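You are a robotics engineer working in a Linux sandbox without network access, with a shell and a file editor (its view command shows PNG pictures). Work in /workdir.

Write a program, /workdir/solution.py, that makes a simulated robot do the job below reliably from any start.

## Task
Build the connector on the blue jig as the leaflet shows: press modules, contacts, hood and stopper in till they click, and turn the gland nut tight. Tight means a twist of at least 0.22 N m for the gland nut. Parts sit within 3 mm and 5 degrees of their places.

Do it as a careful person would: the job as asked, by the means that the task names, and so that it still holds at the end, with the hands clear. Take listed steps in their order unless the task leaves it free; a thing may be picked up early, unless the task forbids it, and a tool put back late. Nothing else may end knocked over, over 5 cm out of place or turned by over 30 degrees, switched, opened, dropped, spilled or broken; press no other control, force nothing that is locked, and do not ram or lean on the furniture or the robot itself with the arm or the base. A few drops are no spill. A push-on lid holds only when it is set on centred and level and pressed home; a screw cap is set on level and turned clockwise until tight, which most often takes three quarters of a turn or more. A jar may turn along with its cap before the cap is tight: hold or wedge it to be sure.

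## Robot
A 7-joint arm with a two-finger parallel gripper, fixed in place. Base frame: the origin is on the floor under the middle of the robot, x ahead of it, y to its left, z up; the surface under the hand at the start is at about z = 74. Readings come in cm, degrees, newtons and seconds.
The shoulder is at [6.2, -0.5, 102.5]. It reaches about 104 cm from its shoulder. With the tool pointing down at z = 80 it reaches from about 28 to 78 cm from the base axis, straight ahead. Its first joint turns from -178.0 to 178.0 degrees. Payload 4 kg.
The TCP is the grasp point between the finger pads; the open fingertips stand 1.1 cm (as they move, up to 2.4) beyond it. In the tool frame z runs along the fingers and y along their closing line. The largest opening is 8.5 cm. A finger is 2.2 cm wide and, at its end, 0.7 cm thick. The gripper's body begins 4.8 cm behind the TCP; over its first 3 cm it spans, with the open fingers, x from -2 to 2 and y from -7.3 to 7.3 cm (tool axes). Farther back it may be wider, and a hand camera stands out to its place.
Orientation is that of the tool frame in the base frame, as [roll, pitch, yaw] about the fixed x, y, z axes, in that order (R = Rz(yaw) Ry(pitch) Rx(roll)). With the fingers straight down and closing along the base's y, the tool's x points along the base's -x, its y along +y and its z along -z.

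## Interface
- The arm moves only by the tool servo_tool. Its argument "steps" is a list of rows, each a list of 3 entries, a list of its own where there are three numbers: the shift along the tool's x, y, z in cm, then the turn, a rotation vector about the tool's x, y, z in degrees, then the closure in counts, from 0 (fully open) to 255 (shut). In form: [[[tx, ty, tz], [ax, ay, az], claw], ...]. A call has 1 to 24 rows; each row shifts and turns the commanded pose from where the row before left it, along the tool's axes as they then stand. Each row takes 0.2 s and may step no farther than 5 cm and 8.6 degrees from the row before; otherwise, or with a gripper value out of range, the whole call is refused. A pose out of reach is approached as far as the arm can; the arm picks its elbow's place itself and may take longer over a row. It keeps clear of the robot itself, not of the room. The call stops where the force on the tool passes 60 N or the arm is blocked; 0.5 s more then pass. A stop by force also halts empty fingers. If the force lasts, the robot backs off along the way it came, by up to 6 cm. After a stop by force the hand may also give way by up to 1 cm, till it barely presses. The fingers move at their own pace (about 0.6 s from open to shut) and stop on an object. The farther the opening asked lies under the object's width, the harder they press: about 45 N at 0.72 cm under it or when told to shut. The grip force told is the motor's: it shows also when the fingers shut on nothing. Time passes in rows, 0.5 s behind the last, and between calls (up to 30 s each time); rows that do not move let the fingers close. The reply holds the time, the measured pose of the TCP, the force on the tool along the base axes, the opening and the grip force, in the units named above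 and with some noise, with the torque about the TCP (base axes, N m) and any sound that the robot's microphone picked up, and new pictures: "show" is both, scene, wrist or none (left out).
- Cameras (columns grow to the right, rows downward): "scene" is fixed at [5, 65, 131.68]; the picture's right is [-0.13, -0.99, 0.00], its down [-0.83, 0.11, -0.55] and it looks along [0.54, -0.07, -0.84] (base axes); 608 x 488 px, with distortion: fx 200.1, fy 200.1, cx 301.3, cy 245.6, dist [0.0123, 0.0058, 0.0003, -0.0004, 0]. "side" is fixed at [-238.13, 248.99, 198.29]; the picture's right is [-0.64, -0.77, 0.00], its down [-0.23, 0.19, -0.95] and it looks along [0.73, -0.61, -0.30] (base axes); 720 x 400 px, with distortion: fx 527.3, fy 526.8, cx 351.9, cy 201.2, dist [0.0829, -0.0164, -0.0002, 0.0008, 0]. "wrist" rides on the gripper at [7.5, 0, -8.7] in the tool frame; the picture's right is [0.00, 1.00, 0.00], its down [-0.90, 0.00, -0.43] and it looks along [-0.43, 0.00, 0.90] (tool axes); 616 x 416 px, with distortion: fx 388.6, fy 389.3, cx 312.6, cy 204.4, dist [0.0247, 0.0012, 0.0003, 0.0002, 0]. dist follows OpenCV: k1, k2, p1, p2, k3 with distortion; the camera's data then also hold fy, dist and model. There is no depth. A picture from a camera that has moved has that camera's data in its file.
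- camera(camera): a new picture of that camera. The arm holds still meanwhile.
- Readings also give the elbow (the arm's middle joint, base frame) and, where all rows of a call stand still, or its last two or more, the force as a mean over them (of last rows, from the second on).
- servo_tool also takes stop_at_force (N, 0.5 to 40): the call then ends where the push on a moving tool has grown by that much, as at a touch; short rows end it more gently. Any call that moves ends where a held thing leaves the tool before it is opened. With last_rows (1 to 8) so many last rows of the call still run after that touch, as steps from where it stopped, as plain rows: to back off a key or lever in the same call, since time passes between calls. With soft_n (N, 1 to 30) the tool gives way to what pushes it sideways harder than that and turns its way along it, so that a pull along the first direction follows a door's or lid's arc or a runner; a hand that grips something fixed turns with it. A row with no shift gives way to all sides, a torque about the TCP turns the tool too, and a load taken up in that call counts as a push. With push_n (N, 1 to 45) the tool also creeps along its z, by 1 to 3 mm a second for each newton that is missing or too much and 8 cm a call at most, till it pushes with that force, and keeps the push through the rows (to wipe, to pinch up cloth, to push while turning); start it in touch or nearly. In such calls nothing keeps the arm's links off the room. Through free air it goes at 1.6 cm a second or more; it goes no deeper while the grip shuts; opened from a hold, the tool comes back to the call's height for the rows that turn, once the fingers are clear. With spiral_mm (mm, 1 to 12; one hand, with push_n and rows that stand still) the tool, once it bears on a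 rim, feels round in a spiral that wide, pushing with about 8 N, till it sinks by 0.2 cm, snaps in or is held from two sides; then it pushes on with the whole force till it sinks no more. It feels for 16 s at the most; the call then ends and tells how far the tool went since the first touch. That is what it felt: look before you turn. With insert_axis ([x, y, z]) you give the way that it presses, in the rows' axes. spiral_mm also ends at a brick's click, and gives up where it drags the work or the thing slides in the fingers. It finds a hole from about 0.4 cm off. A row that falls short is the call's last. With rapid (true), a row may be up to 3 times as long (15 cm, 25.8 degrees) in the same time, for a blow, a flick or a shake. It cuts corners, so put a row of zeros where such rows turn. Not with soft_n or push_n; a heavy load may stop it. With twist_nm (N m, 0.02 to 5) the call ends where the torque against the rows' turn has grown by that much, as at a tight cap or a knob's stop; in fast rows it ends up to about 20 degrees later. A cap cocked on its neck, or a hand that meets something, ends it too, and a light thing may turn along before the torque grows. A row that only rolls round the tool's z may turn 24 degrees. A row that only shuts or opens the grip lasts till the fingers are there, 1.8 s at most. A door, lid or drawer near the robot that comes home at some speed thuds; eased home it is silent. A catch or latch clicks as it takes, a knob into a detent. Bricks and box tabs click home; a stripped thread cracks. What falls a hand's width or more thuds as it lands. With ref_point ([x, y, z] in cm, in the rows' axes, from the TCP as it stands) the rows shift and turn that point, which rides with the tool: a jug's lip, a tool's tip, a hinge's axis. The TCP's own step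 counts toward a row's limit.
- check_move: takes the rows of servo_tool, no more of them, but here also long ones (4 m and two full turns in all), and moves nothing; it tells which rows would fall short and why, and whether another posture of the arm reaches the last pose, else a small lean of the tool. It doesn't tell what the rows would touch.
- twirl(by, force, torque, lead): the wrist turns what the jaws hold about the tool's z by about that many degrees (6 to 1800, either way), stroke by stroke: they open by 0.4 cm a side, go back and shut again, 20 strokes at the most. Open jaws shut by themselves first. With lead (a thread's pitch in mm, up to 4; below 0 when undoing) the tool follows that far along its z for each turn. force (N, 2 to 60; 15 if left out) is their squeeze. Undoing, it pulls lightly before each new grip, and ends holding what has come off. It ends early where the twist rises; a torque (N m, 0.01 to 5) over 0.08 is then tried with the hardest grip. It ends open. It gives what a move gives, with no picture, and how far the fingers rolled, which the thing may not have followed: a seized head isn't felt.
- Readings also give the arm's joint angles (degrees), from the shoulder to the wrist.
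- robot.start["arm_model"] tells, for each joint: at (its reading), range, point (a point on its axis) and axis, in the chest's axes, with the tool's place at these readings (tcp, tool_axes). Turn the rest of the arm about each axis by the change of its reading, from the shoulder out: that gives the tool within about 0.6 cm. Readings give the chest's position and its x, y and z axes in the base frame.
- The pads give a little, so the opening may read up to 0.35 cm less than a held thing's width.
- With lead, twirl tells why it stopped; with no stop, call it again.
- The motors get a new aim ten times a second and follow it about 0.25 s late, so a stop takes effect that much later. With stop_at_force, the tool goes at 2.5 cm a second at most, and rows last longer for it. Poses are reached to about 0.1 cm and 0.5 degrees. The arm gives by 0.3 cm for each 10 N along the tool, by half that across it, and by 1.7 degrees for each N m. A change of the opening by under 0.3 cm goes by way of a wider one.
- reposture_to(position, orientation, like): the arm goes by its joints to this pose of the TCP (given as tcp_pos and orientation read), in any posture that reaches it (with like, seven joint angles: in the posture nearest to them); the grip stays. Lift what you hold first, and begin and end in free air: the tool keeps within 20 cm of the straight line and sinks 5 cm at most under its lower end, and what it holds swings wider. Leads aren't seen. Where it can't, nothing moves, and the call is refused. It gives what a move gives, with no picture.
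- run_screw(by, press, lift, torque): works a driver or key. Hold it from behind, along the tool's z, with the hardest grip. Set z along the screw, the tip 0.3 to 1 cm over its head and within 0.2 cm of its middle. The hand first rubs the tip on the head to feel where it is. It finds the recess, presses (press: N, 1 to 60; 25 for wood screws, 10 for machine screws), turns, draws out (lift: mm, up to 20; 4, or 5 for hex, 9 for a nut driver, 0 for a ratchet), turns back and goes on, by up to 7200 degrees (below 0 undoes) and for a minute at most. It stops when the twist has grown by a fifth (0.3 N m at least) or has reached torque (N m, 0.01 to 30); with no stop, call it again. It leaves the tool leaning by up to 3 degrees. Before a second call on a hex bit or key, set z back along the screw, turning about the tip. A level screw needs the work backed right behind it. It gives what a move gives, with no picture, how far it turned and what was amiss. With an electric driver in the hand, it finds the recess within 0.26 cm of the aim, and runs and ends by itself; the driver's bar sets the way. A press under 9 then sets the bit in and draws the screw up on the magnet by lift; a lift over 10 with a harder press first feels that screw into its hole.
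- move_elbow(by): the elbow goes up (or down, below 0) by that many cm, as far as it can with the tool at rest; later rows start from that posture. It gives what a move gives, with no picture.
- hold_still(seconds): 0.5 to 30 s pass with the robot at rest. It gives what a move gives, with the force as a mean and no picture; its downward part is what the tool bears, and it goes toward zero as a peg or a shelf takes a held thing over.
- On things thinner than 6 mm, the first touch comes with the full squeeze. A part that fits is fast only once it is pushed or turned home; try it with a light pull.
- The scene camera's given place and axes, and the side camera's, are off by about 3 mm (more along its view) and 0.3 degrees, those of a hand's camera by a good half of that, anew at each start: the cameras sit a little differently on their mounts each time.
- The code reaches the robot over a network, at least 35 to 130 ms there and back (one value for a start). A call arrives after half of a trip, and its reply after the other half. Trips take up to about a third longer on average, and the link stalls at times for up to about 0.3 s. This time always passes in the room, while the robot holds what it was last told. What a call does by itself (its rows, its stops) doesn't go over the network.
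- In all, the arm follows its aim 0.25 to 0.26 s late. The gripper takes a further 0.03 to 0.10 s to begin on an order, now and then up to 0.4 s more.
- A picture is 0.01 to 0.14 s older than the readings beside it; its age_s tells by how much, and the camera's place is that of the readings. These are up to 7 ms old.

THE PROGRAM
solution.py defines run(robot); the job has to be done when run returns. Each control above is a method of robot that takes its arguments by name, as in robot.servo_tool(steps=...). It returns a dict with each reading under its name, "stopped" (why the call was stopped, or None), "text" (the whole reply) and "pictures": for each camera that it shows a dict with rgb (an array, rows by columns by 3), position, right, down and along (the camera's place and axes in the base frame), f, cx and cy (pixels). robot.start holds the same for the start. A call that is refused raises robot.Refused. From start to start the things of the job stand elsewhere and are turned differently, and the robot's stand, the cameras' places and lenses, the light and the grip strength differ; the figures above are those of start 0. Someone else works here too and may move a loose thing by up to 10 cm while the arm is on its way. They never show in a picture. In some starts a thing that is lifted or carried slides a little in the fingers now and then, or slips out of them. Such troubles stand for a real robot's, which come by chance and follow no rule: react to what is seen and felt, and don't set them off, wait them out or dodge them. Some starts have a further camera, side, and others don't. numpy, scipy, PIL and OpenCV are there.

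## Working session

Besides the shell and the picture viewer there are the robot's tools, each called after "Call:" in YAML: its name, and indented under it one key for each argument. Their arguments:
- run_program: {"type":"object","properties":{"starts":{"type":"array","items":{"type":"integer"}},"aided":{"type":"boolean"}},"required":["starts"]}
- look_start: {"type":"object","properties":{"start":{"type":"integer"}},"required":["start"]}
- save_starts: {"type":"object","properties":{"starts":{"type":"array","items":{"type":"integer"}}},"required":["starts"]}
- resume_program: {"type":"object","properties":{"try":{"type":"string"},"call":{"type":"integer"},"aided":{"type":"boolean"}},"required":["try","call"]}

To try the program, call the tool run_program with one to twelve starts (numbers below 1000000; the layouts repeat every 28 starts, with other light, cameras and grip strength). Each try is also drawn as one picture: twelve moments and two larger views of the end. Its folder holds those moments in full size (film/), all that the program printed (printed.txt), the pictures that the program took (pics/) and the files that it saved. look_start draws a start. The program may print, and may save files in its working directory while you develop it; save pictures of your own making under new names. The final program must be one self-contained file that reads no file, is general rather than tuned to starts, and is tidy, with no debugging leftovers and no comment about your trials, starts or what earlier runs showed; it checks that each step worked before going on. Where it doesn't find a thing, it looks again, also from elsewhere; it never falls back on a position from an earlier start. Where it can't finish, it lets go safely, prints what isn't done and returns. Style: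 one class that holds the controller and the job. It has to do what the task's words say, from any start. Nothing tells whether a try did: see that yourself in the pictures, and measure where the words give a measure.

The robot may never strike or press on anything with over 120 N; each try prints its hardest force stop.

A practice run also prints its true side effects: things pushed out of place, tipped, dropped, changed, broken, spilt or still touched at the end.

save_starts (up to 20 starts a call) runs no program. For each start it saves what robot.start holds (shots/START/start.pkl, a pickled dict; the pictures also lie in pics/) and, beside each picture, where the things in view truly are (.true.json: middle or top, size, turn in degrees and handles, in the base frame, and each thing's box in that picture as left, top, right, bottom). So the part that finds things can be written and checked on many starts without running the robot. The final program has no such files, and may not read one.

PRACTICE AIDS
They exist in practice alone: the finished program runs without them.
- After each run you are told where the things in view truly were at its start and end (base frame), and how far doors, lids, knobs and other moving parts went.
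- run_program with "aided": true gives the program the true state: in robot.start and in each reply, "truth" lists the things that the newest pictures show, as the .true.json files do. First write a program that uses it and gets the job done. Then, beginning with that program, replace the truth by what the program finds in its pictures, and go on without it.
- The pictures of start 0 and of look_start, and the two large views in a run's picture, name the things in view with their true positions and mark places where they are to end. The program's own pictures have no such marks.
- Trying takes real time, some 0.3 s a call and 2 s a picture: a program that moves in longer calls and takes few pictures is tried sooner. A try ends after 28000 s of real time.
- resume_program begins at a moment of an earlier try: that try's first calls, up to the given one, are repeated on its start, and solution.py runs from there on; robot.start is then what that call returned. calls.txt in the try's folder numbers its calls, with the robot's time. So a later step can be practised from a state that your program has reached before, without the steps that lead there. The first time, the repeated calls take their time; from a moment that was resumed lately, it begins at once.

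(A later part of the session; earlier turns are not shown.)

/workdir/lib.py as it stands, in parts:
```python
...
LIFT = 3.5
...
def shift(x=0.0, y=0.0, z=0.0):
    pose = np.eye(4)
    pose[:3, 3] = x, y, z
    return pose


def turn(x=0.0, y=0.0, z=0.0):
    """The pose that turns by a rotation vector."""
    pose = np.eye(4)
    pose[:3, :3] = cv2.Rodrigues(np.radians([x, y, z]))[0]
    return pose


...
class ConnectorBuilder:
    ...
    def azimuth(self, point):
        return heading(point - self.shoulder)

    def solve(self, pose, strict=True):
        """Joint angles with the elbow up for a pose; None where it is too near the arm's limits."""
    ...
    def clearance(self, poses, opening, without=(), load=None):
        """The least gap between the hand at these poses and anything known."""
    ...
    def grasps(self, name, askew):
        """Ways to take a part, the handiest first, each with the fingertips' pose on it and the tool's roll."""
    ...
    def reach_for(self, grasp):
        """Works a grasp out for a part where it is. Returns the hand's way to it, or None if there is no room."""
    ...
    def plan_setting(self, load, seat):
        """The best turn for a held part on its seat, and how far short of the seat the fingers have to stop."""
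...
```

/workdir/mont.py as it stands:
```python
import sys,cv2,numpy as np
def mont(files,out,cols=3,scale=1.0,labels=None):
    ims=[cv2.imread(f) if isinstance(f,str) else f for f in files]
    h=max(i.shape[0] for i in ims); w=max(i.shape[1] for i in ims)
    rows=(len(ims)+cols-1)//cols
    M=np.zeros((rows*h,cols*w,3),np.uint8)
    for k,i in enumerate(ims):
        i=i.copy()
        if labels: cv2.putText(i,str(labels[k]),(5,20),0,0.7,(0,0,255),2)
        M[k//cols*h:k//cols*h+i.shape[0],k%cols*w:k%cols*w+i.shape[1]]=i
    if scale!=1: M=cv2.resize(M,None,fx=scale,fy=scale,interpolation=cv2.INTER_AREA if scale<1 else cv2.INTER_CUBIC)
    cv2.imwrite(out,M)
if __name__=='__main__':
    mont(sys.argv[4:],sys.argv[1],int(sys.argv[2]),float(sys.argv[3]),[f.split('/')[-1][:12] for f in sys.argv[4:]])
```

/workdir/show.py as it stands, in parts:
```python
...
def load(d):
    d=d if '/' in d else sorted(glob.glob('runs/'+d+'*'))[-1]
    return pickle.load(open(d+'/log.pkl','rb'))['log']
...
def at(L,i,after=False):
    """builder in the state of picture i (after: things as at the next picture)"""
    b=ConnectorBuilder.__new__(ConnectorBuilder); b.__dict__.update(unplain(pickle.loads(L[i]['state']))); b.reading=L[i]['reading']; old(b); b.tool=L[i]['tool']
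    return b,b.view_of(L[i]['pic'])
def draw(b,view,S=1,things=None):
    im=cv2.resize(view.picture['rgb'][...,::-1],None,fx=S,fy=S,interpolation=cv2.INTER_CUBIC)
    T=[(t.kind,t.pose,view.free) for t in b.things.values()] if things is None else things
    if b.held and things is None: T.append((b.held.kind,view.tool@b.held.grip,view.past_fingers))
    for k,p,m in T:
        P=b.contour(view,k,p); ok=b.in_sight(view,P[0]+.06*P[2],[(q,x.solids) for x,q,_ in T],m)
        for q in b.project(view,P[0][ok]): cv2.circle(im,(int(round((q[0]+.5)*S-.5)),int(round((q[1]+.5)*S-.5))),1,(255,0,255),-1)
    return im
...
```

```bash
cd /workdir && sed -n '/CK hood/,/CK grommet/p' runs/032_start33/trace.txt | grep -v ' pic '| cut -c1-170 | head -42; echo; sed -n '/CK hood/,/CK grommet/p' runs/032_start34/trace.txt | grep -v ' pic ' | grep -v '^  #.*[0-9]   $' | cut -c1-190 | head -50
```

```text
== CK hood call 269 t=524.8 cpu=71
  #270 servo 23  p[75.67, 30.35, 93.19] f[0.1, -0.1, 0.5] tq0.03 w8.51 j3 14.5 j7 -47.1   
  #272 servo 13  p[79.57, 26.98, 94.97] f[0.0, -0.3, -0.6] tq0.0 w8.51 j3 -24.0 j7 33.3   
 find hood True 0.90 [83.72 31.01 78.53] err [-0.08  0.01  0.03] yaw -0.3 tilt 13.1/13
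 plan hood (2.5, 6.5) yaw 255 lean -45 roll -18 slant 35 cost 16.63 cpu 9
  #274 servo 24  p[80.88, 27.92, 90.19] f[0.2, 0.1, -0.3] tq-0.03 w3.99 j3 4.2 j7 -108.9   
  #275 servo 6  p[81.17, 27.89, 89.01] f[-0.6, 0.5, 0.7] tq-0.01 w3.99 j3 9.6 j7 -141.0   
 track hood True m0.94 s0.84 [ 0.01 -0.1  -0.06 -0.04 -0.35  0.77] [83.71 30.92 78.47] err [-0.09 -0.08 -0.03] yaw 0.5 tilt 12.9/13
  #277 servo 4  p[82.39, 29.44, 85.91] f[-0.2, 0.1, -0.7] tq0.02 w3.99 j3 9.8 j7 -141.9   
  #278 servo 7 {'stop_at_force': 6} p[83.25, 30.43, 83.95] f[0.2, -0.2, 0.2] tq-0.01 w3.99 j3 10.1 j7 -143.0   
  #279 servo 1  p[83.35, 30.29, 84.38] f[-1.2, -1.2, 4.1] tq-0.01 w0.01 j3 10.0 j7 -142.8   
 TROUBLE the fingers did not shut on the hood
  #280 servo 6  p[83.2, 30.48, 84.66] f[0.6, 0.1, -0.1] tq0.04 w0.01 j3 10.2 j7 -143.3 stopped in row 3: the held thing left the tool  
== CK hood call 280 t=562.0 cpu=85
  #281 servo 23  p[75.12, 29.83, 94.19] f[0.4, -1.3, -0.8] tq-0.03 w8.5 j3 10.3 j7 -50.1   
  #283 servo 13  p[79.08, 27.0, 95.62] f[-0.8, -0.9, -0.3] tq0.03 w8.5 j3 -27.1 j7 30.9   
 find hood True 0.57 [84.88 28.71 78.72] err [-0.02  0.01  0.72] yaw 0.0 tilt 0.0/0
 plan hood (2.5, 6.5) yaw 285 lean -31 roll 0 slant 31 cost 8.59 cpu 1
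  #285 servo 24  p[82.28, 26.99, 90.25] f[-0.2, 0.0, -0.2] tq-0.01 w3.83 j3 -3.6 j7 -114.5   
  #286 servo 2  p[82.41, 26.96, 89.96] f[0.9, 0.1, 0.0] tq0.02 w3.83 j3 -2.5 j7 -123.4   
 track hood True m0.51 s0.84 [-0.13 -0.42  0.    0.    0.   -1.32] [84.75 28.29 78.72] err [-0.15 -0.41  0.72] yaw -1.3 tilt 0.0/0
  #288 servo 5  p[84.15, 27.33, 85.7] f[-0.9, 0.1, 0.0] tq-0.02 w3.83 j3 -1.8 j7 -124.8   
  #289 servo 6 {'stop_at_force': 6} p[84.07, 27.15, 84.05] f[1.3, 0.0, -0.2] tq-0.01 w3.83 j3 -2.2 j7 -123.5   
  #290 servo 1  p[84.15, 27.11, 84.3] f[0.2, 1.0, 2.2] tq0.02 w0.01 j3 -2.2 j7 -124.0   
 TROUBLE the fingers did not shut on the hood
  #291 servo 6  p[83.99, 27.05, 84.5] f[0.8, 0.3, 0.9] tq0.02 w0.01 j3 -2.2 j7 -123.8 stopped in row 3: the held thing left the tool  
== CK hood call 291 t=587.9 cpu=90
  #292 servo 20  p[75.88, 27.26, 94.45] f[-0.2, -0.6, 0.9] tq0.01 w8.49 j3 6.0 j7 -55.2   
  #294 servo 13  p[79.6, 24.14, 95.76] f[1.2, -1.1, 0.6] tq0.01 w8.49 j3 -32.2 j7 28.7   
 find hood True 0.87 [85.14 28.93 78.02] err [0.04 0.03 0.02] yaw -0.3 tilt 0.0/0
 plan hood (2.5, 6.5) yaw 270 lean -31 roll 0 slant 31 cost 8.69 cpu 1
  #296 servo 24  p[73.62, 23.65, 91.21] f[-0.4, -0.1, 0.4] tq-0.01 w3.92 j3 -3.5 j7 -79.2   
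  #297 servo 14  p[84.24, 27.99, 89.17] f[0.2, -0.1, -0.2] tq0.01 w3.92 j3 13.0 j7 -135.7   
 track hood True m0.84 s0.78 [-0.05 -0.1   0.    0.    0.    0.28] [85.09 28.83 78.02] err [-0.01 -0.07  0.02] yaw -0.0 tilt 0.0/0
  #299 servo 4  p[84.28, 28.04, 85.2] f[0.1, -0.9, -0.4] tq0.03 w3.92 j3 12.0 j7 -133.2   
  #300 servo 6 {'stop_at_force': 6} p[84.37, 27.98, 83.26] f[-0.1, -0.4, -0.3] tq-0.03 w3.92 j3 11.5 j7 -132.1   
  #301 servo 1  p[84.36, 28.0, 83.3] f[-0.9, 1.4, 0.6] tq-0.07 w2.44 j3 11.5 j7 -132.1   
  #302 servo 3  p[84.36, 27.97, 86.75] f[0.0, 1.3, -1.3] tq-0.01 w2.44 j3 12.0 j7 -133.7   
  #303 servo 24  p[38.55, 30.18, 97.82] f[0.1, -0.6, -2.9] tq-0.02 w2.44 j3 -11.8 j7 -65.3   
  #304 servo 20  p[33.83, 41.08, 94.29] f[0.1, -0.2, -2.1] tq0.0 w2.44 j3 -25.5 j7 -18.5   
 hold m0.97 s0.72 [ 0.01 -0.01 -0.02  0.   -0.24  0.  ] moved [-0.02 -0.01 -0.01] -0.2 [33.05 40.28 89.06] err [0.05 0.08 0.06] yaw 0.5 tilt 0.3/0
  #306 servo 4  p[39.65, 35.55, 95.65] f[-0.5, -0.4, -2.9] tq-0.05 w2.44 j3 -24.5 j7 -10.3   

== CK hood call 413 t=831.5 cpu=123
 find hood True 0.89 [90.17 14.91 78.66] err [-0.03  0.01  0.06] yaw 0.1 tilt 14.3/15
 plan hood (2.5, 6.5) yaw 120 lean 38 roll -18 slant 27 cost 16.31 cpu 2
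 track hood True m0.88 s0.84 [-0.02  0.   -0.09  0.45  0.4  -0.21] [90.18 14.88 78.57] err [-0.02 -0.02 -0.03] yaw -0.1 tilt 14.7/15
 hold m0.32 s0.38 [-0.03 -0.03  0.    0.   -0.48  0.  ] moved [0. 0. 0.] -0.0 [37.18 32.3  89.41] err [-0.32 -0.4   0.11] yaw -12.3 tilt 0.1/8
 track jig True m0.54 s0.11 [-0.07 -0.1   0.    0.    0.   -0.25] [37.22 32.53 75.4 ] err [-0.08 -0.07 -0.  ] yaw 0.3 tilt 0.0/0
 hold m0.35 s0.38 [-0.04 -0.03  0.02  0.   -0.26  0.  ] moved [0. 0. 0.] -0.0 [37.13 32.79 89.36] err [-0.27 -0.41  0.16] yaw -12.2 tilt 0.5/8
  #437 servo 16 {'stop_at_force': 16} p[35.74, 33.16, 90.04] f[-0.1, -0.6, -1.0] tq-0.01 w2.39 j3 -15.9 j7 -134.9 stopped in row 7: TOUCH  
  #438 servo 8 {'push_n': 16, 'insert_axis': [-0.62, 0.0, 0.78], 'spiral_mm': 4} p[35.64, 32.79, 89.79] f[0.4, 2.3, 5.4] tq-0.07 w2.37 j3 -14.4 j7 -136.2   [-0.08, -0.36, -0.23]
  #439 servo 13 {'stop_at_force': 16} p[35.66, 32.86, 89.59] f[-1.1, 0.8, 0.5] tq0.0 w2.37 j3 -14.1 j7 -136.6 stopped in row 7: TOUCH  
 TROUBLE the hood does not go in
== CK hood call 440 t=908.4 cpu=134
 hold m0.44 s0.42 [-0.02 -0.01  0.15  0.   -0.35  0.  ] moved [-1.12 -0.05  0.96] -2.2 [37.12 32.53 87.82] err [-0.08  0.13 -1.78] yaw -14.3 tilt 2.1/0
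 track jig False m0.19 s0.17 [-0.01  0.01  0.    0.    0.    0.26] [37.22 32.53 75.4 ] err [-0.08 -0.07 -0.  ] yaw 0.3 tilt 0.0/0
 track jig False m0.40 s0.16 [0.11 0.01 0.   0.   0.   0.31] [37.22 32.53 75.4 ] err [-0.08 -0.07 -0.  ] yaw 0.3 tilt 0.0/0
 find jig True 0.57 [37.34 32.56 75.4 ] err [ 0.04 -0.04 -0.  ] yaw 1.2 tilt 0.0/0
 hold m0.43 s0.42 [-0.06 -0.02  0.19  0.   -0.33  0.  ] moved [-1.17 -0.02  1.11] -1.9 [37.2  32.78 87.71] err [-0.1   0.08 -1.99] yaw -14.5 tilt 1.7/1
  #457 servo 23 {'stop_at_force': 16} p[35.72, 33.06, 91.72] f[-0.3, -0.1, -1.8] tq0.0 w2.37 j3 -3.3 j7 -130.1 stopped in row 6: TOUCH  
  #458 servo 8 {'push_n': 16, 'insert_axis': [-0.65, -0.0, 0.76], 'spiral_mm': 4} p[34.5, 33.73, 90.16] f[-0.3, -0.5, -2.4] tq-0.03 w2.37 j3 -0.4 j7 -143.4 stopped in row 8: it sank and bear
  #459 servo 15 {'stop_at_force': 16} p[34.62, 33.79, 90.06] f[0.3, -0.3, -0.8] tq-0.07 w2.37 j3 -0.3 j7 -143.1 stopped in row 6: TOUCH  
 TROUBLE the hood does not go in
 hold m0.46 s0.42 [ 0.03  0.03  0.11  0.   -0.45  0.  ] moved [0. 0. 0.] -0.0 [50.43 20.31 83.1 ] err [-0.17 -0.09 -0.4 ] yaw -13.5 tilt 1.8/4
  #465 servo 10 {'stop_at_force': 3} p[48.97, 19.2, 83.07] f[0.0, 0.1, -2.6] tq0.0 w2.37 j3 42.4 j7 144.7 stopped in row 10: TOUCH  
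 put down hood [50.2  20.41 77.81] err [-0.3  -0.09 -0.19] yaw -14.1 tilt 1.9/0
== CK hood call 467 t=985.0 cpu=151
 find hood True 0.86 [50.47 20.5  78.02] err [-0.03 -0.    0.02] yaw -0.0 tilt 0.0/0
 find hood True 0.81 [50.48 20.56 78.02] err [-0.02  0.06  0.02] yaw -0.2 tilt 0.0/0
 plan hood (5.3, 3.0) yaw 0 lean 0 roll 0 slant 0 cost 0.45 cpu 0
 track hood True m0.84 s1.00 [-0.   -0.01  0.    0.    0.    0.22] [50.48 20.55 78.02] err [-0.02  0.05  0.02] yaw 0.1 tilt 0.0/0
 hold m0.87 s0.59 [ 0.06 -0.01 -0.06  0.   -0.02  0.  ] moved [ 0.06 -0.01 -0.06] -0.0 [37.44 32.57 89.41] err [0.04 0.07 0.01] yaw 0.0 tilt 0.2/0
 track jig True m0.54 s0.39 [ 0.04  0.06  0.    0.    0.   -0.79] [37.39 32.62 75.4 ] err [ 0.09  0.02 -0.  ] yaw 0.4 tilt 0.0/0
 hold m0.88 s0.59 [ 0.06 -0.   -0.07  0.   -0.01  0.  ] moved [ 0.06 -0.   -0.07] -0.0 [37.27 32.55 89.27] err [0.07 0.05 0.07] yaw 0.4 tilt 0.4/0
  #500 servo 16 {'stop_at_force': 16} p[37.36, 32.63, 83.69] f[0.0, 3.1, -1.2] tq0.14 w5.3 j3 -22.8 j7 -22.5 stopped in row 16: TOUCH snap 
 inserted left 0.07 clicked True
== CK grommet call 502 t=1079.0 cpu=180
```

```bash
cd /workdir && grep -B4 -A3 'left the tool' runs/032_start38/trace.txt | grep -v ' pic ' | cut -c1-170 | head -24; echo; grep -B22 -A16 'TROUBLE the white is not home' runs/032_start41/trace.txt | grep -v ' pic ' | cut -c1-170;  echo; grep -B4 -A2 'TROUBLE row' runs/032_start50/trace.txt | cut -c1-170
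```

```text
  #170 servo 2  p[39.16, 33.1, 81.85] f[-0.5, -0.1, 1.1] tq0.01 w2.39 j3 0.8 j7 4.2   
  #171 servo 7 {'stop_at_force': 6} p[39.18, 33.06, 79.36] f[0.7, 0.4, 0.3] tq0.03 w2.39 j3 0.7 j7 4.2   
  #172 servo 1  p[39.17, 33.06, 79.36] f[-0.8, -0.1, 0.2] tq-0.03 w1.01 j3 0.7 j7 4.2   
  #173 servo 3  p[39.13, 33.01, 82.91] f[-0.4, -0.1, -0.3] tq-0.02 w1.01 j3 0.6 j7 4.0   
  #174 servo 21  p[44.31, 4.53, 90.88] f[0.3, -1.3, 0.0] tq-0.01 w0.02 j3 7.4 j7 33.4 stopped in row 15: the held thing left the tool thud 
 TROUBLE stopped on the way: stopped in row 15: the held thing left the tool; the commanded pose is now the measured one
  #175 servo 1  p[44.31, 4.8, 90.86] f[-0.4, -0.3, 0.1] tq0.0 w1.68 j3 7.3 j7 33.3   
  #176 servo 1  p[44.31, 4.81, 90.87] f[-0.7, 0.0, 0.1] tq0.0 w1.68 j3 7.3 j7 33.3   
== CK contact call 176 t=365.9 cpu=58
--
  #330 servo 2  p[47.38, 47.25, 82.39] f[0.5, 0.4, 0.7] tq-0.01 w3.06 j3 -13.0 j7 -10.4   
  #331 servo 7 {'stop_at_force': 6} p[47.35, 47.29, 80.11] f[-0.3, 0.1, -0.5] tq0.02 w3.06 j3 -12.7 j7 -10.7   
  #332 servo 1  p[47.35, 47.28, 80.12] f[-0.7, 0.1, -0.2] tq-0.03 w1.72 j3 -12.7 j7 -10.7   
  #333 servo 3  p[47.41, 47.26, 83.7] f[-0.1, 0.1, -0.2] tq-0.02 w1.72 j3 -13.0 j7 -10.2   
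  #334 servo 24  p[41.77, -0.33, 96.1] f[0.5, 0.7, 0.1] tq-0.01 w0.0 j3 13.1 j7 -56.8 stopped in row 23: the held thing left the tool thud 
 TROUBLE stopped on the way: stopped in row 23: the held thing left the tool; the commanded pose is now the measured one
  #335 servo 1  p[41.84, -0.23, 96.08] f[-0.4, -0.3, -0.1] tq-0.01 w2.4 j3 13.0 j7 -56.6   
  #336 servo 1  p[41.84, -0.23, 96.08] f[0.5, -0.2, 1.1] tq-0.01 w2.4 j3 13.0 j7 -56.6   
== CK grommet call 336 t=733.4 cpu=96

 hold m0.62 s0.80 [ 0.01 -0.   -0.07  0.    2.78  0.  ] moved [-0.42  0.01  1.22] -3.2 [30.45 35.75 84.33] err [-0.35  0.15  1.13] yaw -1.0 tilt 2.9/22
 track jig True m0.67 s0.42 [ 0.03 -0.05  0.    0.    0.    0.11] [29.35 36.26 75.39] err [-0.05 -0.04 -0.01] yaw 0.1 tilt 0.0/0
  #232 servo 2  p[30.4, 35.97, 87.0] f[-5.1, 1.1, 15.1] tq-0.1 w3.63 j3 -10.2 j7 -108.5   
  #233 servo 2  p[29.9, 36.13, 85.54] f[-11.8, 6.3, 17.5] tq-0.06 w3.63 j3 -9.7 j7 -109.9   
  #234 servo 1  p[30.54, 35.69, 85.38] f[-7.4, 5.2, 14.2] tq-0.04 w3.63 j3 -9.3 j7 -109.6   
  #235 servo 1  p[30.53, 35.69, 85.36] f[-6.4, 4.2, 12.1] tq0.01 w3.63 j3 -9.3 j7 -109.6   
  #236 servo 18 {'stop_at_force': 16} p[30.34, 35.83, 83.59] f[-0.3, 0.9, -0.3] tq-0.01 w3.68 j3 -7.9 j7 -111.7 stopped in row 13: TOUCH  
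  #237 servo 1  p[30.33, 35.83, 83.61] f[0.5, -0.3, 0.6] tq-0.02 w4.28 j3 -7.9 j7 -111.7   
 inserted left 1.80 clicked False
  #238 servo 2  p[30.43, 35.83, 86.04] f[-0.1, -0.7, 0.2] tq-0.01 w4.28 j3 -8.8 j7 -109.6   
  #239 servo 1  p[30.42, 35.84, 86.06] f[0.5, 0.1, 0.2] tq0.0 w0.0 j3 -8.8 j7 -109.6   
  #240 servo 2  p[30.75, 35.58, 85.55] f[-0.2, -0.8, 0.4] tq0.0 w0.0 j3 -16.3 j7 -93.8   
  #241 servo 19 {'stop_at_force': 22} p[30.68, 35.56, 84.35] f[-1.0, 0.0, 1.3] tq-0.01 w0.0 j3 -15.7 j7 -94.1 stopped in row 13: TOUCH  
  #242 servo 2  p[30.69, 35.57, 86.27] f[0.8, 0.7, -0.6] tq0.03 w0.0 j3 -16.2 j7 -93.3   
 pressed left 1.39 clicked False
  #243 servo 1  p[30.7, 35.5, 85.53] f[0.0, 1.0, -0.2] tq0.0 w0.0 j3 -15.9 j7 -93.4   
  #244 servo 1  p[30.7, 35.49, 85.53] f[0.4, -0.7, 0.7] tq-0.03 w0.0 j3 -15.9 j7 -93.4   
  #245 servo 1  p[30.71, 35.64, 85.27] f[-0.1, 0.2, -0.2] tq0.03 w0.0 j3 -16.1 j7 -93.0   
  #246 servo 18 {'stop_at_force': 35} p[30.72, 35.6, 84.36] f[0.1, -0.9, 2.4] tq-0.04 w0.0 j3 -15.4 j7 -93.1 stopped in row 15: TOUCH  
  #247 servo 2  p[30.72, 35.54, 86.33] f[-1.1, -0.9, -0.2] tq0.0 w0.0 j3 -16.0 j7 -92.3   
 pressed left 1.40 clicked False
 TROUBLE the white is not home
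  #248 servo 5  p[30.65, 35.5, 90.29] f[0.4, -1.1, 0.9] tq-0.02 w0.0 j3 -16.7 j7 -90.9   
== CK white call 248 t=528.0 cpu=99
  #249 servo 10  p[24.7, 33.02, 90.43] f[-0.2, -0.6, -0.7] tq-0.02 w8.52 j3 -1.4 j7 -155.1   
 track jig True m0.52 s0.60 [ 0.35 -0.23  0.    0.    0.   -0.13] [29.7  36.04 75.39] err [-0.4   0.24 -0.01] yaw -0.0 tilt 0.0/0
 lies_on False m0.16 s0.84 [-0.01  0.02 -0.15 -0.04 -0.13 -0.02] [30.72 35.54 79.7 ] err [-0.28 -0.16 -0.8 ] yaw -89.9 tilt 0.0/90
  #251 servo 24  p[22.96, 16.93, 88.5] f[0.1, -0.4, -0.2] tq0.01 w8.52 j3 -28.7 j7 35.0   
  #252 servo 9  p[34.47, 22.19, 96.29] f[0.2, -0.6, -0.2] tq0.0 w8.52 j3 -50.6 j7 101.1   
  #253 move_ 0 {'by': 2.8306643901604787} p[34.42, 22.22, 96.27] f[-0.7, -0.4, -0.1] tq-0.02 w8.52 j3 -19.7 j7 115.4   
  #255 servo 15  p[35.05, 41.43, 100.08] f[0.0, -0.8, -0.3] tq0.02 w8.52 j3 -2.1 j7 -0.6   
  #257 servo 11  p[23.32, 34.1, 99.88] f[0.1, 0.9, -0.2] tq-0.02 w8.52 j3 4.7 j7 -79.0   
 find white False 
  #259 servo 4  p[23.29, 34.13, 109.91] f[0.3, -0.1, -0.4] tq-0.03 w8.52 j3 3.1 j7 -67.3   

  #374 servo 9  p[45.61, 14.02, 88.38] f[-0.2, 0.9, 1.1] tq0.02 w4.57 j3 -94.1 j7 36.1   
  #375 servo 1  p[45.54, 13.91, 88.39] f[0.0, -0.1, -0.9] tq0.01 w4.57 j3 -94.1 j7 35.8   
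  #376 servo 1  p[45.71, 13.94, 88.43] f[0.0, -0.8, -0.4] tq-0.02 w4.57 j3 -94.0 j7 36.1   
  #377 servo 1  p[45.7, 13.93, 88.43] f[-0.4, -0.2, 0.4] tq-0.02 w3.42 j3 -94.0 j7 36.6   
 TROUBLE row 1 steps farther than a row can; nothing moved
  #379 servo 1  p[45.7, 13.92, 88.43] f[-0.1, -0.6, 0.1] tq0.03 w4.36 j3 -94.0 j7 36.6   
  #380 servo 2  p[45.63, 13.81, 90.2] f[0.2, -0.3, 0.8] tq0.0 w4.36 j3 -95.2 j7 37.6   
```

```bash
cd /workdir && sed -n '/CK green/,/CK contact/p' runs/032_start54/trace.txt | cut -c1-190 | head -44
```

```text
== CK green call 123 t=263.6 cpu=55
 plan green (3.64, 2.2) yaw 180 lean 0 roll 0 slant 0 cost 0.35 cpu 0
  #124 servo 21  p[17.82, 61.21, 86.11] f[0.5, -1.1, -1.0] tq0.01 w5.04 j3 -28.7 j7 18.5   
 pic 26 green hover<pick
 track green True m0.94 s1.00 [-0.05 -0.04  0.    0.    0.   -0.2 ] [17.87 61.25 79.  ] err [-0.03  0.05  0.  ] yaw -0.3 tilt 0.0/0
  #126 servo 2  p[17.86, 61.15, 84.28] f[-0.5, 0.3, -0.2] tq-0.02 w5.04 j3 -28.3 j7 17.5   
  #127 servo 9 {'stop_at_force': 6} p[17.86, 61.21, 81.13] f[-0.3, -0.2, -0.2] tq-0.01 w5.04 j3 -27.5 j7 16.9   
  #128 servo 1  p[17.84, 61.22, 81.09] f[-0.2, -0.3, 0.2] tq0.03 w3.64 j3 -27.5 j7 16.9   
  #129 servo 3  p[17.7, 61.26, 84.64] f[-0.6, 0.5, -1.2] tq-0.03 w3.64 j3 -28.1 j7 17.6   
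  #130 servo 22  p[29.84, 34.88, 87.54] f[-0.3, -0.3, 0.3] tq-0.01 w3.64 j3 -9.2 j7 -44.8   
 pic 27 green check_hold<check_hold
 hold m0.41 s0.77 [ 0.01 -0.   -0.18  0.    5.36  0.  ] moved [0. 0. 0.] -0.0 [29.87 34.87 85.41] err [0.17 0.07 1.51] yaw 0.9 tilt 0.4/32
 track jig True m0.82 s0.35 [ 0.03 -0.01  0.    0.    0.    0.  ] [34.26 36.23 75.36] err [ 0.06  0.03 -0.04] yaw -0.3 tilt 0.0/0
  #132 servo 3  p[29.91, 34.88, 84.69] f[-0.6, 0.0, -1.3] tq-0.01 w3.64 j3 -8.7 j7 -45.4   
  #133 servo 1  p[29.96, 34.96, 84.49] f[3.3, 0.2, 8.3] tq0.02 w3.64 j3 -8.5 j7 -45.5   
  #134 servo 1  p[29.98, 34.95, 84.48] f[3.8, -1.1, 8.9] tq0.02 w3.64 j3 -8.5 j7 -45.4   
  #135 servo 1  p[29.97, 34.95, 84.47] f[4.8, -0.7, 8.0] tq0.05 w3.64 j3 -8.4 j7 -45.6   
  #136 servo 14 {'stop_at_force': 16} p[29.97, 34.97, 84.48] f[0.3, -0.5, 1.4] tq0.01 w3.64 j3 -8.2 j7 -45.9 stopped in row 6: TOUCH  
  #137 servo 8 {'push_n': 16, 'insert_axis': [-0.02, 0.0, 1.0], 'spiral_mm': 4} p[30.04, 34.74, 84.48] f[3.4, 6.3, 6.4] tq0.01 w3.64 j3 -8.2 j7 -44.9   [0.08, -0.21, 0.01]
  #138 servo 14 {'stop_at_force': 16} p[30.07, 34.78, 84.48] f[0.0, -0.1, 1.2] tq0.02 w3.64 j3 -8.2 j7 -44.9 stopped in row 6: TOUCH  
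 TROUBLE the green does not go in
  #139 servo 6  p[30.15, 34.77, 89.42] f[0.4, 0.1, 0.0] tq0.01 w3.64 j3 -9.1 j7 -43.5   
== CK green call 139 t=307.9 cpu=57
  #140 servo 3  p[29.68, 34.94, 87.47] f[-0.1, -0.3, -1.2] tq0.01 w3.64 j3 -8.9 j7 -44.7   
 pic 28 green check_hold<check_hold
 hold m0.34 s0.77 [-0.    0.06 -0.12  0.    0.04  0.  ] moved [0. 0. 0.] -0.0 [29.72 34.96 85.34] err [0.12 0.06 1.54] yaw -0.3 tilt 0.3/32
 track jig True m0.87 s0.34 [ 0.12 -0.02  0.    0.    0.    0.04] [34.39 36.21 75.36] err [-0.01  0.01 -0.04] yaw -0.3 tilt 0.0/0
  #142 servo 3  p[29.92, 34.85, 84.69] f[0.2, -0.2, -0.6] tq0.0 w3.64 j3 -8.4 j7 -44.6   
  #143 servo 1  p[30.11, 34.9, 84.46] f[1.6, 0.0, 7.6] tq0.0 w3.64 j3 -8.0 j7 -45.3   
  #144 servo 1  p[30.1, 34.9, 84.46] f[3.5, -0.4, 7.1] tq0.01 w3.64 j3 -7.8 j7 -45.5   
  #145 servo 1  p[30.06, 34.91, 84.47] f[4.7, 0.3, 7.2] tq0.03 w3.64 j3 -7.7 j7 -45.7   
  #146 servo 14 {'stop_at_force': 16} p[30.08, 34.91, 84.47] f[-0.2, 0.2, 1.7] tq0.0 w3.64 j3 -7.8 j7 -45.5 stopped in row 5: TOUCH  
  #147 servo 8 {'push_n': 16, 'insert_axis': [-0.02, -0.0, 1.0], 'spiral_mm': 4} p[30.22, 34.79, 84.48] f[-0.1, 0.7, 8.3] tq0.03 w3.64 j3 -7.9 j7 -44.4   [0.16, -0.16, -0.01]
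  #148 servo 14 {'stop_at_force': 16} p[30.22, 34.81, 84.49] f[-0.1, -0.4, 3.2] tq-0.01 w3.64 j3 -7.7 j7 -44.6 stopped in row 5: TOUCH  
 TROUBLE the green does not go in
  #149 servo 6  p[30.08, 34.64, 89.39] f[0.7, 0.6, -0.5] tq-0.02 w3.64 j3 -8.7 j7 -43.4   
  #150 servo 16  p[31.47, 45.66, 81.86] f[0.5, 0.7, -0.2] tq0.01 w3.64 j3 -16.8 j7 -13.4   
 pic 29 green check_hold<check_hold
 hold m0.25 s0.77 [-0.   -0.03 -0.15  0.    1.88  0.  ] moved [0. 0. 0.] -0.0 [31.49 45.69 79.73] err [0.09 0.09 1.53] yaw 0.5 tilt 0.1/32
  #152 servo 3  p[31.5, 45.55, 80.28] f[-1.3, -2.1, 9.7] tq-0.02 w3.64 j3 -16.5 j7 -13.2   
  #153 servo 13 {'stop_at_force': 3} p[31.5, 45.56, 80.29] f[-0.6, -0.4, 0.9] tq-0.02 w3.64 j3 -16.5 j7 -13.2 stopped in row 2: TOUCH  
  #154 servo 1  p[31.5, 45.56, 80.28] f[-0.1, -0.8, 0.4] tq-0.01 w4.3 j3 -16.5 j7 -13.2   
  #155 servo 6  p[31.54, 45.53, 85.3] f[0.0, 0.1, -0.1] tq-0.01 w4.3 j3 -17.8 j7 -11.9   
 put down green [31.51 45.58 78.15] err [-0.49 -0.92  2.75] yaw 0.0 tilt 0.2/90
```

```bash
cd /workdir && export OMP_NUM_THREADS=1 OPENBLAS_NUM_THREADS=1; cat > t36.py <<'E'
from show import *
ims=[]
for d in ('runs/032_start33','runs/032_start34'):
    L=load(d); I=[i for i,l in enumerate(L) if 'hood' in l['tag']]
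    h=[i for i in I if 'hover' in L[i]['tag']][0]
    ims+= [draw(*at(L,i),1) for i in (I[1],h)]
    b,v=at(L,h); P=b.things['hood'].pose
    az=b.azimuth(P[:3,3]); print(d,'az',az,'r',np.linalg.norm((P[:3,3]-b.shoulder)[:2]),'axis in radial frame',(turn(z=-az)@P)[:3,2].round(2),'long axis',(turn(z=-az)@P)[:3,0].round(2))
    for askew in (False,True):
      n=0
      for g in b.grasps('hood',askew):
        r=b.reach_for(g)
        if not hasattr(g,'approach'): continue
        goal=P@g.approach
        ok=b.solve(goal) is not None
        if ok or r:
            n+=1
            if n<9: print(askew,g.hold[:2],g.yaw,g.lean,g.roll,'slant %.0f cost %.1f'%(g.slant,g.cost),'ok',bool(r),'clear %.2f'%b.clearance([goal],3.9,['hood']),'lift',b.solve(shift(z=LIFT)@goal) is not None, 'set',bool(b.plan_setting(g,(0,0,4.5))))
mont(ims,'tmp/a.png',2,1,['']*4)
E
python t36.py; sed -n '/CK nut/,/CK stopper/p' runs/032_start50/trace.txt | grep 'servo 24' | cut -c1-140
```

```text
runs/032_start33 az 21.496410663980722 r 82.85463628084939 axis in radial frame [0.21 0.09 0.97] long axis [ 0.3  -0.96  0.02]
False (2.5, 6.5) 75 38 0 slant 26 cost 8.8 ok False clear -3.66 lift True set True
False (2.5, 6.5) 60 38 0 slant 28 cost 8.8 ok False clear -3.91 lift True set True
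False (2.5, 6.5) 90 38 0 slant 25 cost 8.8 ok False clear -3.45 lift True set False
False (2.5, 6.5) 75 38 -10 slant 29 cost 12.8 ok False clear -4.51 lift True set True
False (2.5, 6.5) 75 38 10 slant 26 cost 12.8 ok False clear -2.94 lift True set True
False (2.5, 6.5) 60 38 10 slant 27 cost 12.8 ok False clear -2.72 lift True set True
False (2.5, 6.5) 90 38 -10 slant 27 cost 12.8 ok False clear -3.80 lift True set False
False (2.5, 6.5) 45 38 10 slant 29 cost 12.9 ok False clear -2.61 lift True set True
True (2.5, 6.5) 285 -45 0 slant 32 cost 6.5 ok True clear 0.23 lift True set False
True (2.5, 6.5) 270 -45 0 slant 32 cost 6.5 ok True clear 0.32 lift True set False
True (2.5, 6.5) 90 54 0 slant 41 cost 6.9 ok True clear 0.42 lift True set False
True (2.5, 6.5) 105 54 0 slant 41 cost 7.0 ok True clear 0.33 lift True set False
True (2.5, 6.5) 285 -54 0 slant 41 cost 7.6 ok True clear 0.33 lift True set False
True (2.5, 6.5) 270 -54 0 slant 41 cost 7.6 ok True clear 0.42 lift True set False
True (2.5, 6.5) 90 63 0 slant 50 cost 8.0 ok True clear 0.53 lift True set False
True (2.5, 6.5) 105 63 0 slant 50 cost 8.1 ok True clear 0.45 lift True set False
runs/032_start34 az 10.242786252978155 r 84.49808844226482 axis in radial frame [ 0.24 -0.07  0.97] long axis [-0.29 -0.96  0.  ]
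False (2.5, 6.5) 120 38 -10 slant 25 cost 12.8 ok False clear 3.62 lift False set True
False (2.5, 6.5) 90 38 10 slant 26 cost 12.8 ok False clear 3.90 lift False set True
False (2.5, 6.5) 120 38 -18 slant 27 cost 16.0 ok True clear 2.78 lift True set True
False (2.5, 6.5) 90 38 18 slant 29 cost 16.0 ok True clear 3.90 lift True set True
False (2.5, 6.5) 135 38 -18 slant 28 cost 16.0 ok True clear 3.88 lift True set True
False (2.5, 6.5) 75 38 18 slant 28 cost 16.1 ok True clear 3.90 lift True set True
False (2.5, 6.5) 60 38 18 slant 27 cost 16.1 ok False clear 3.90 lift False set True
False (2.5, 6.5) 150 38 -18 slant 30 cost 16.3 ok True clear 3.90 lift True set True
True (2.5, 6.5) 90 45 0 slant 31 cost 5.7 ok True clear 3.90 lift True set True
True (2.5, 6.5) 105 45 0 slant 31 cost 5.8 ok True clear 3.90 lift True set True
True (2.5, 6.5) 120 45 0 slant 33 cost 6.0 ok True clear 3.90 lift True set True
True (2.5, 6.5) 135 45 0 slant 36 cost 6.3 ok False clear 3.90 lift False set True
True (2.5, 6.5) 270 -45 0 slant 31 cost 6.4 ok True clear 3.90 lift True set True
True (2.5, 6.5) 300 -45 0 slant 33 cost 6.8 ok True clear 3.90 lift True set True
True (2.5, 6.5) 90 54 0 slant 40 cost 6.8 ok True clear 3.90 lift True set True
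True (2.5, 6.5) 315 -45 0 slant 36 cost 6.9 ok False clear 3.90 lift False set True
  #346 servo 24 {'push_n': 8, 'twist_nm': 0.12} p[45.74, 13.76, 88.31] f[0.5, -1.1, 6.7] tq0.01 w3.4 j3 -2.0 j7 -97.0   
  #351 servo 24 {'push_n': 8, 'twist_nm': 0.12} p[45.76, 13.68, 88.33] f[-1.3, -4.5, 7.7] tq0.03 w3.48 j3 -26.8 j7 -112.4   
  #358 servo 24 {'push_n': 8, 'twist_nm': 0.12} p[45.75, 13.73, 88.32] f[-1.9, -3.6, 5.8] tq0.0 w3.38 j3 -47.8 j7 -126.0   
  #364 servo 24 {'push_n': 8, 'twist_nm': 0.12} p[45.73, 13.78, 88.41] f[-0.9, -3.2, 8.9] tq0.0 w3.48 j3 -42.7 j7 -122.6   
  #371 servo 24 {'push_n': 8, 'twist_nm': 0.12} p[45.71, 13.84, 88.31] f[0.5, -0.2, 5.6] tq0.04 w3.48 j3 -39.9 j7 -120.6   
  #391 servo 24 {'push_n': 8, 'twist_nm': 0.12} p[45.73, 13.85, 88.62] f[-2.0, -0.9, 8.1] tq0.03 w3.4 j3 -96.8 j7 -41.9   
  #396 servo 24 {'push_n': 8, 'twist_nm': 0.12} p[45.79, 13.79, 88.32] f[-4.0, -3.0, 7.1] tq0.04 w3.47 j3 -95.2 j7 -41.2   
  #403 servo 24 {'push_n': 8, 'twist_nm': 0.12} p[45.84, 13.89, 88.39] f[-0.7, 0.1, 0.0] tq-0.09 w3.39 j3 -113.7 j7 44.1 stopped in row 14: 
  #408 servo 24 {'push_n': 8, 'twist_nm': 0.3} p[45.71, 13.87, 88.77] f[-0.2, -0.7, 0.5] tq-0.06 w3.42 j3 -135.5 j7 114.3 stopped in row 7: 
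  #413 servo 24 {'push_n': 8, 'twist_nm': 0.3} p[45.73, 13.8, 88.68] f[-0.8, 1.2, -0.3] tq-0.17 w3.4 j3 -134.2 j7 114.1 stopped in row 8: th
```

View /workdir/tmp/a.png

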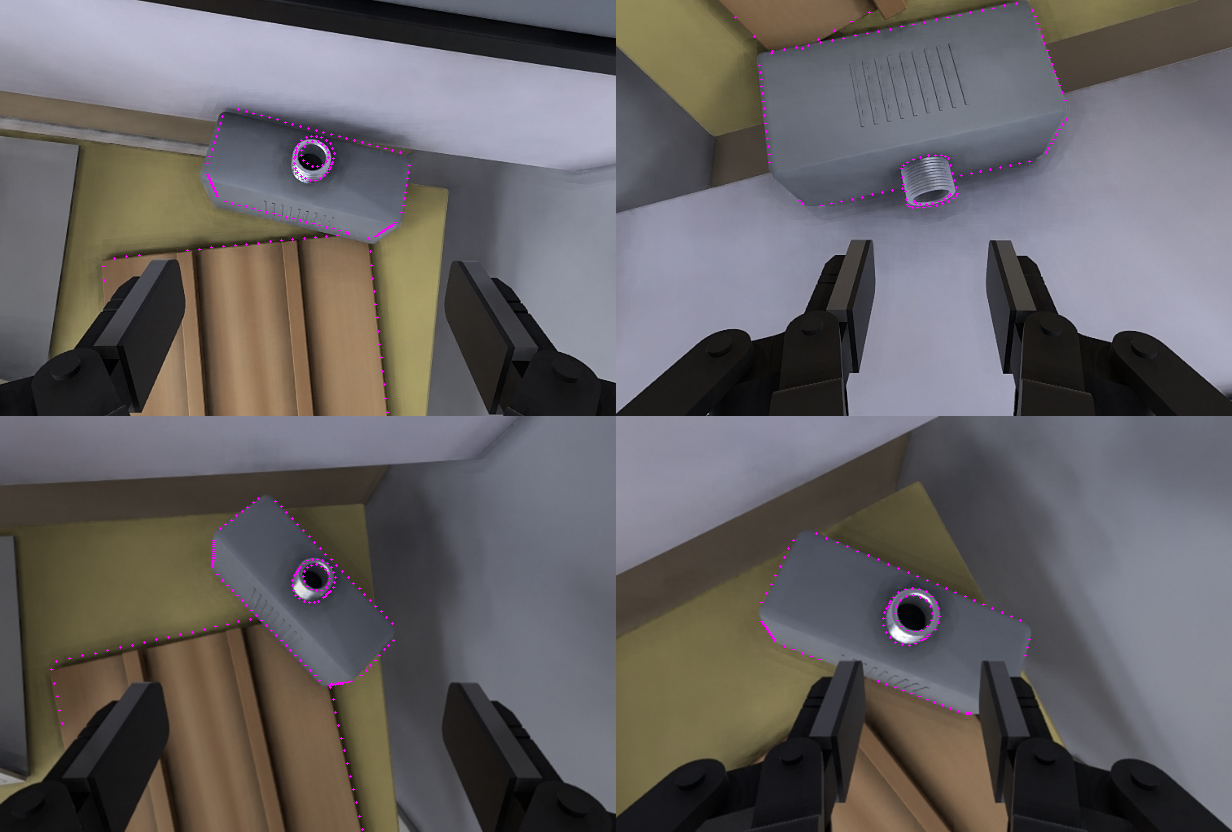

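```bash
cd /workdir && cat > t37.py <<'E'
import re,glob,sys,collections,numpy as np
J=collections.defaultdict(list); H=collections.defaultdict(list); T=collections.defaultdict(list)
for f in sorted(glob.glob(f'runs/{sys.argv[1]}_*/trace.txt')):
    step=''
    for l in open(f):
        if l.startswith('== CK'): step=l.split()[2]; step='module' if step in('orange','white','blue','green') else step
        m=re.match(r' (track (\w+).*?|hold) m([\d.]+) s([\d.]+).* err \[(.*?)\] yaw (\S+)',l)
        if m:
            e=np.array(m[5].split(),float); row=(float(m[3]),np.hypot(*e[:2]),abs(float(m[6])),f.split('/')[1])
            (H if m[1]=='hold' else J if m[2]=='jig' else T)[step].append(row)
for n,D in (('jig',J),('hold',H),('part',T)):
    for s,R in D.items():
        a=np.array([r[:3] for r in R]); ok=a[:,1]<0.25
        print(n,s,len(a),'match pct',np.percentile(a[ok,0],[0,10,50]).round(2),'err90 %.2f yaw90 %.1f'%(np.percentile(a[ok,1],90),np.percentile(a[ok,2],90)),'bad',[(r[0],round(float(r[1]),1)) for r in R if r[1]>=0.25][:7])
E
python t37.py 032; grep -h spiral runs/032_*/trace.txt | wc -l; grep -h 'inserted left' runs/032_*/trace.txt | wc -l; for f in runs/032_*; do awk -v f=$f '/== CK/{s=$3} /spiral/{printf "%s ", s} END{print f}' $f/trace.txt; done
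```

```text
jig housing 39 match pct [0.75 0.79 0.95] err90 0.12 yaw90 0.4 bad [(1.0, 0.2), (0.47, 0.9), (0.52, 0.9), (0.37, 0.9), (0.55, 0.9), (0.37, 0.9), (0.56, 0.9)]
jig gasket 28 match pct [0.65 0.8  0.92] err90 0.08 yaw90 0.3 bad []
jig module 51 match pct [0.59 0.68 0.76] err90 0.12 yaw90 0.4 bad [(0.52, 0.5)]
jig contact 88 match pct [0.57 0.62 0.67] err90 0.08 yaw90 0.4 bad []
jig hood 14 match pct [0.19 0.44 0.57] err90 0.12 yaw90 0.5 bad []
jig grommet 10 match pct [0.76 0.77 0.84] err90 0.09 yaw90 0.4 bad []
jig nut 11 match pct [0.66 0.67 0.78] err90 0.10 yaw90 0.4 bad []
jig stopper 10 match pct [0.66 0.68 0.81] err90 0.08 yaw90 0.3 bad []
hold housing 41 match pct [0.82 0.84 0.88] err90 0.13 yaw90 0.5 bad []
hold gasket 28 match pct [0.66 0.82 0.9 ] err90 0.10 yaw90 0.5 bad []
hold module 58 match pct [0.25 0.95 0.98] err90 0.12 yaw90 0.5 bad [(0.89, 0.4), (0.62, 0.4)]
hold contact 88 match pct [0.42 0.82 0.9 ] err90 0.14 yaw90 0.0 bad []
hold hood 21 match pct [0.24 0.42 0.84] err90 0.15 yaw90 13.7 bad [(0.32, 0.5), (0.35, 0.5)]
hold grommet 10 match pct [0.14 0.64 1.  ] err90 0.09 yaw90 0.0 bad []
hold nut 8 match pct [0.3  0.67 0.96] err90 0.16 yaw90 0.0 bad []
hold stopper 8 match pct [0.59 0.77 0.88] err90 0.09 yaw90 0.0 bad []
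part housing 19 match pct [0.73 0.81 0.86] err90 0.09 yaw90 0.4 bad []
part gasket 14 match pct [0.56 0.77 0.91] err90 0.11 yaw90 0.5 bad []
part module 60 match pct [0.64 0.85 0.93] err90 0.10 yaw90 0.7 bad [(0.15, 0.9), (0.1, 5.2), (0.65, 0.4), (0.32, 0.3), (0.29, 1.7)]
part contact 89 match pct [0.6  0.79 0.85] err90 0.10 yaw90 0.0 bad []
part hood 11 match pct [0.72 0.75 0.82] err90 0.10 yaw90 0.5 bad [(0.51, 0.4)]
part grommet 11 match pct [0.95 0.96 1.  ] err90 0.09 yaw90 0.0 bad []
part nut 8 match pct [0.74 0.75 0.79] err90 0.07 yaw90 0.0 bad []
part stopper 8 match pct [0.92 0.92 1.  ] err90 0.11 yaw90 0.0 bad []
50
206
contact contact contact runs/032_start33
housing contact contact contact contact contact hood hood grommet runs/032_start34
nut runs/032_start35
grommet runs/032_start37
contact contact contact contact contact contact runs/032_start38
housing contact grommet nut runs/032_start39
housing housing orange white contact grommet runs/032_start41
housing housing housing housing housing runs/032_start43
gasket housing contact grommet nut runs/032_start46
contact grommet nut runs/032_start50
contact runs/032_start53
green green contact contact contact grommet runs/032_start54
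```

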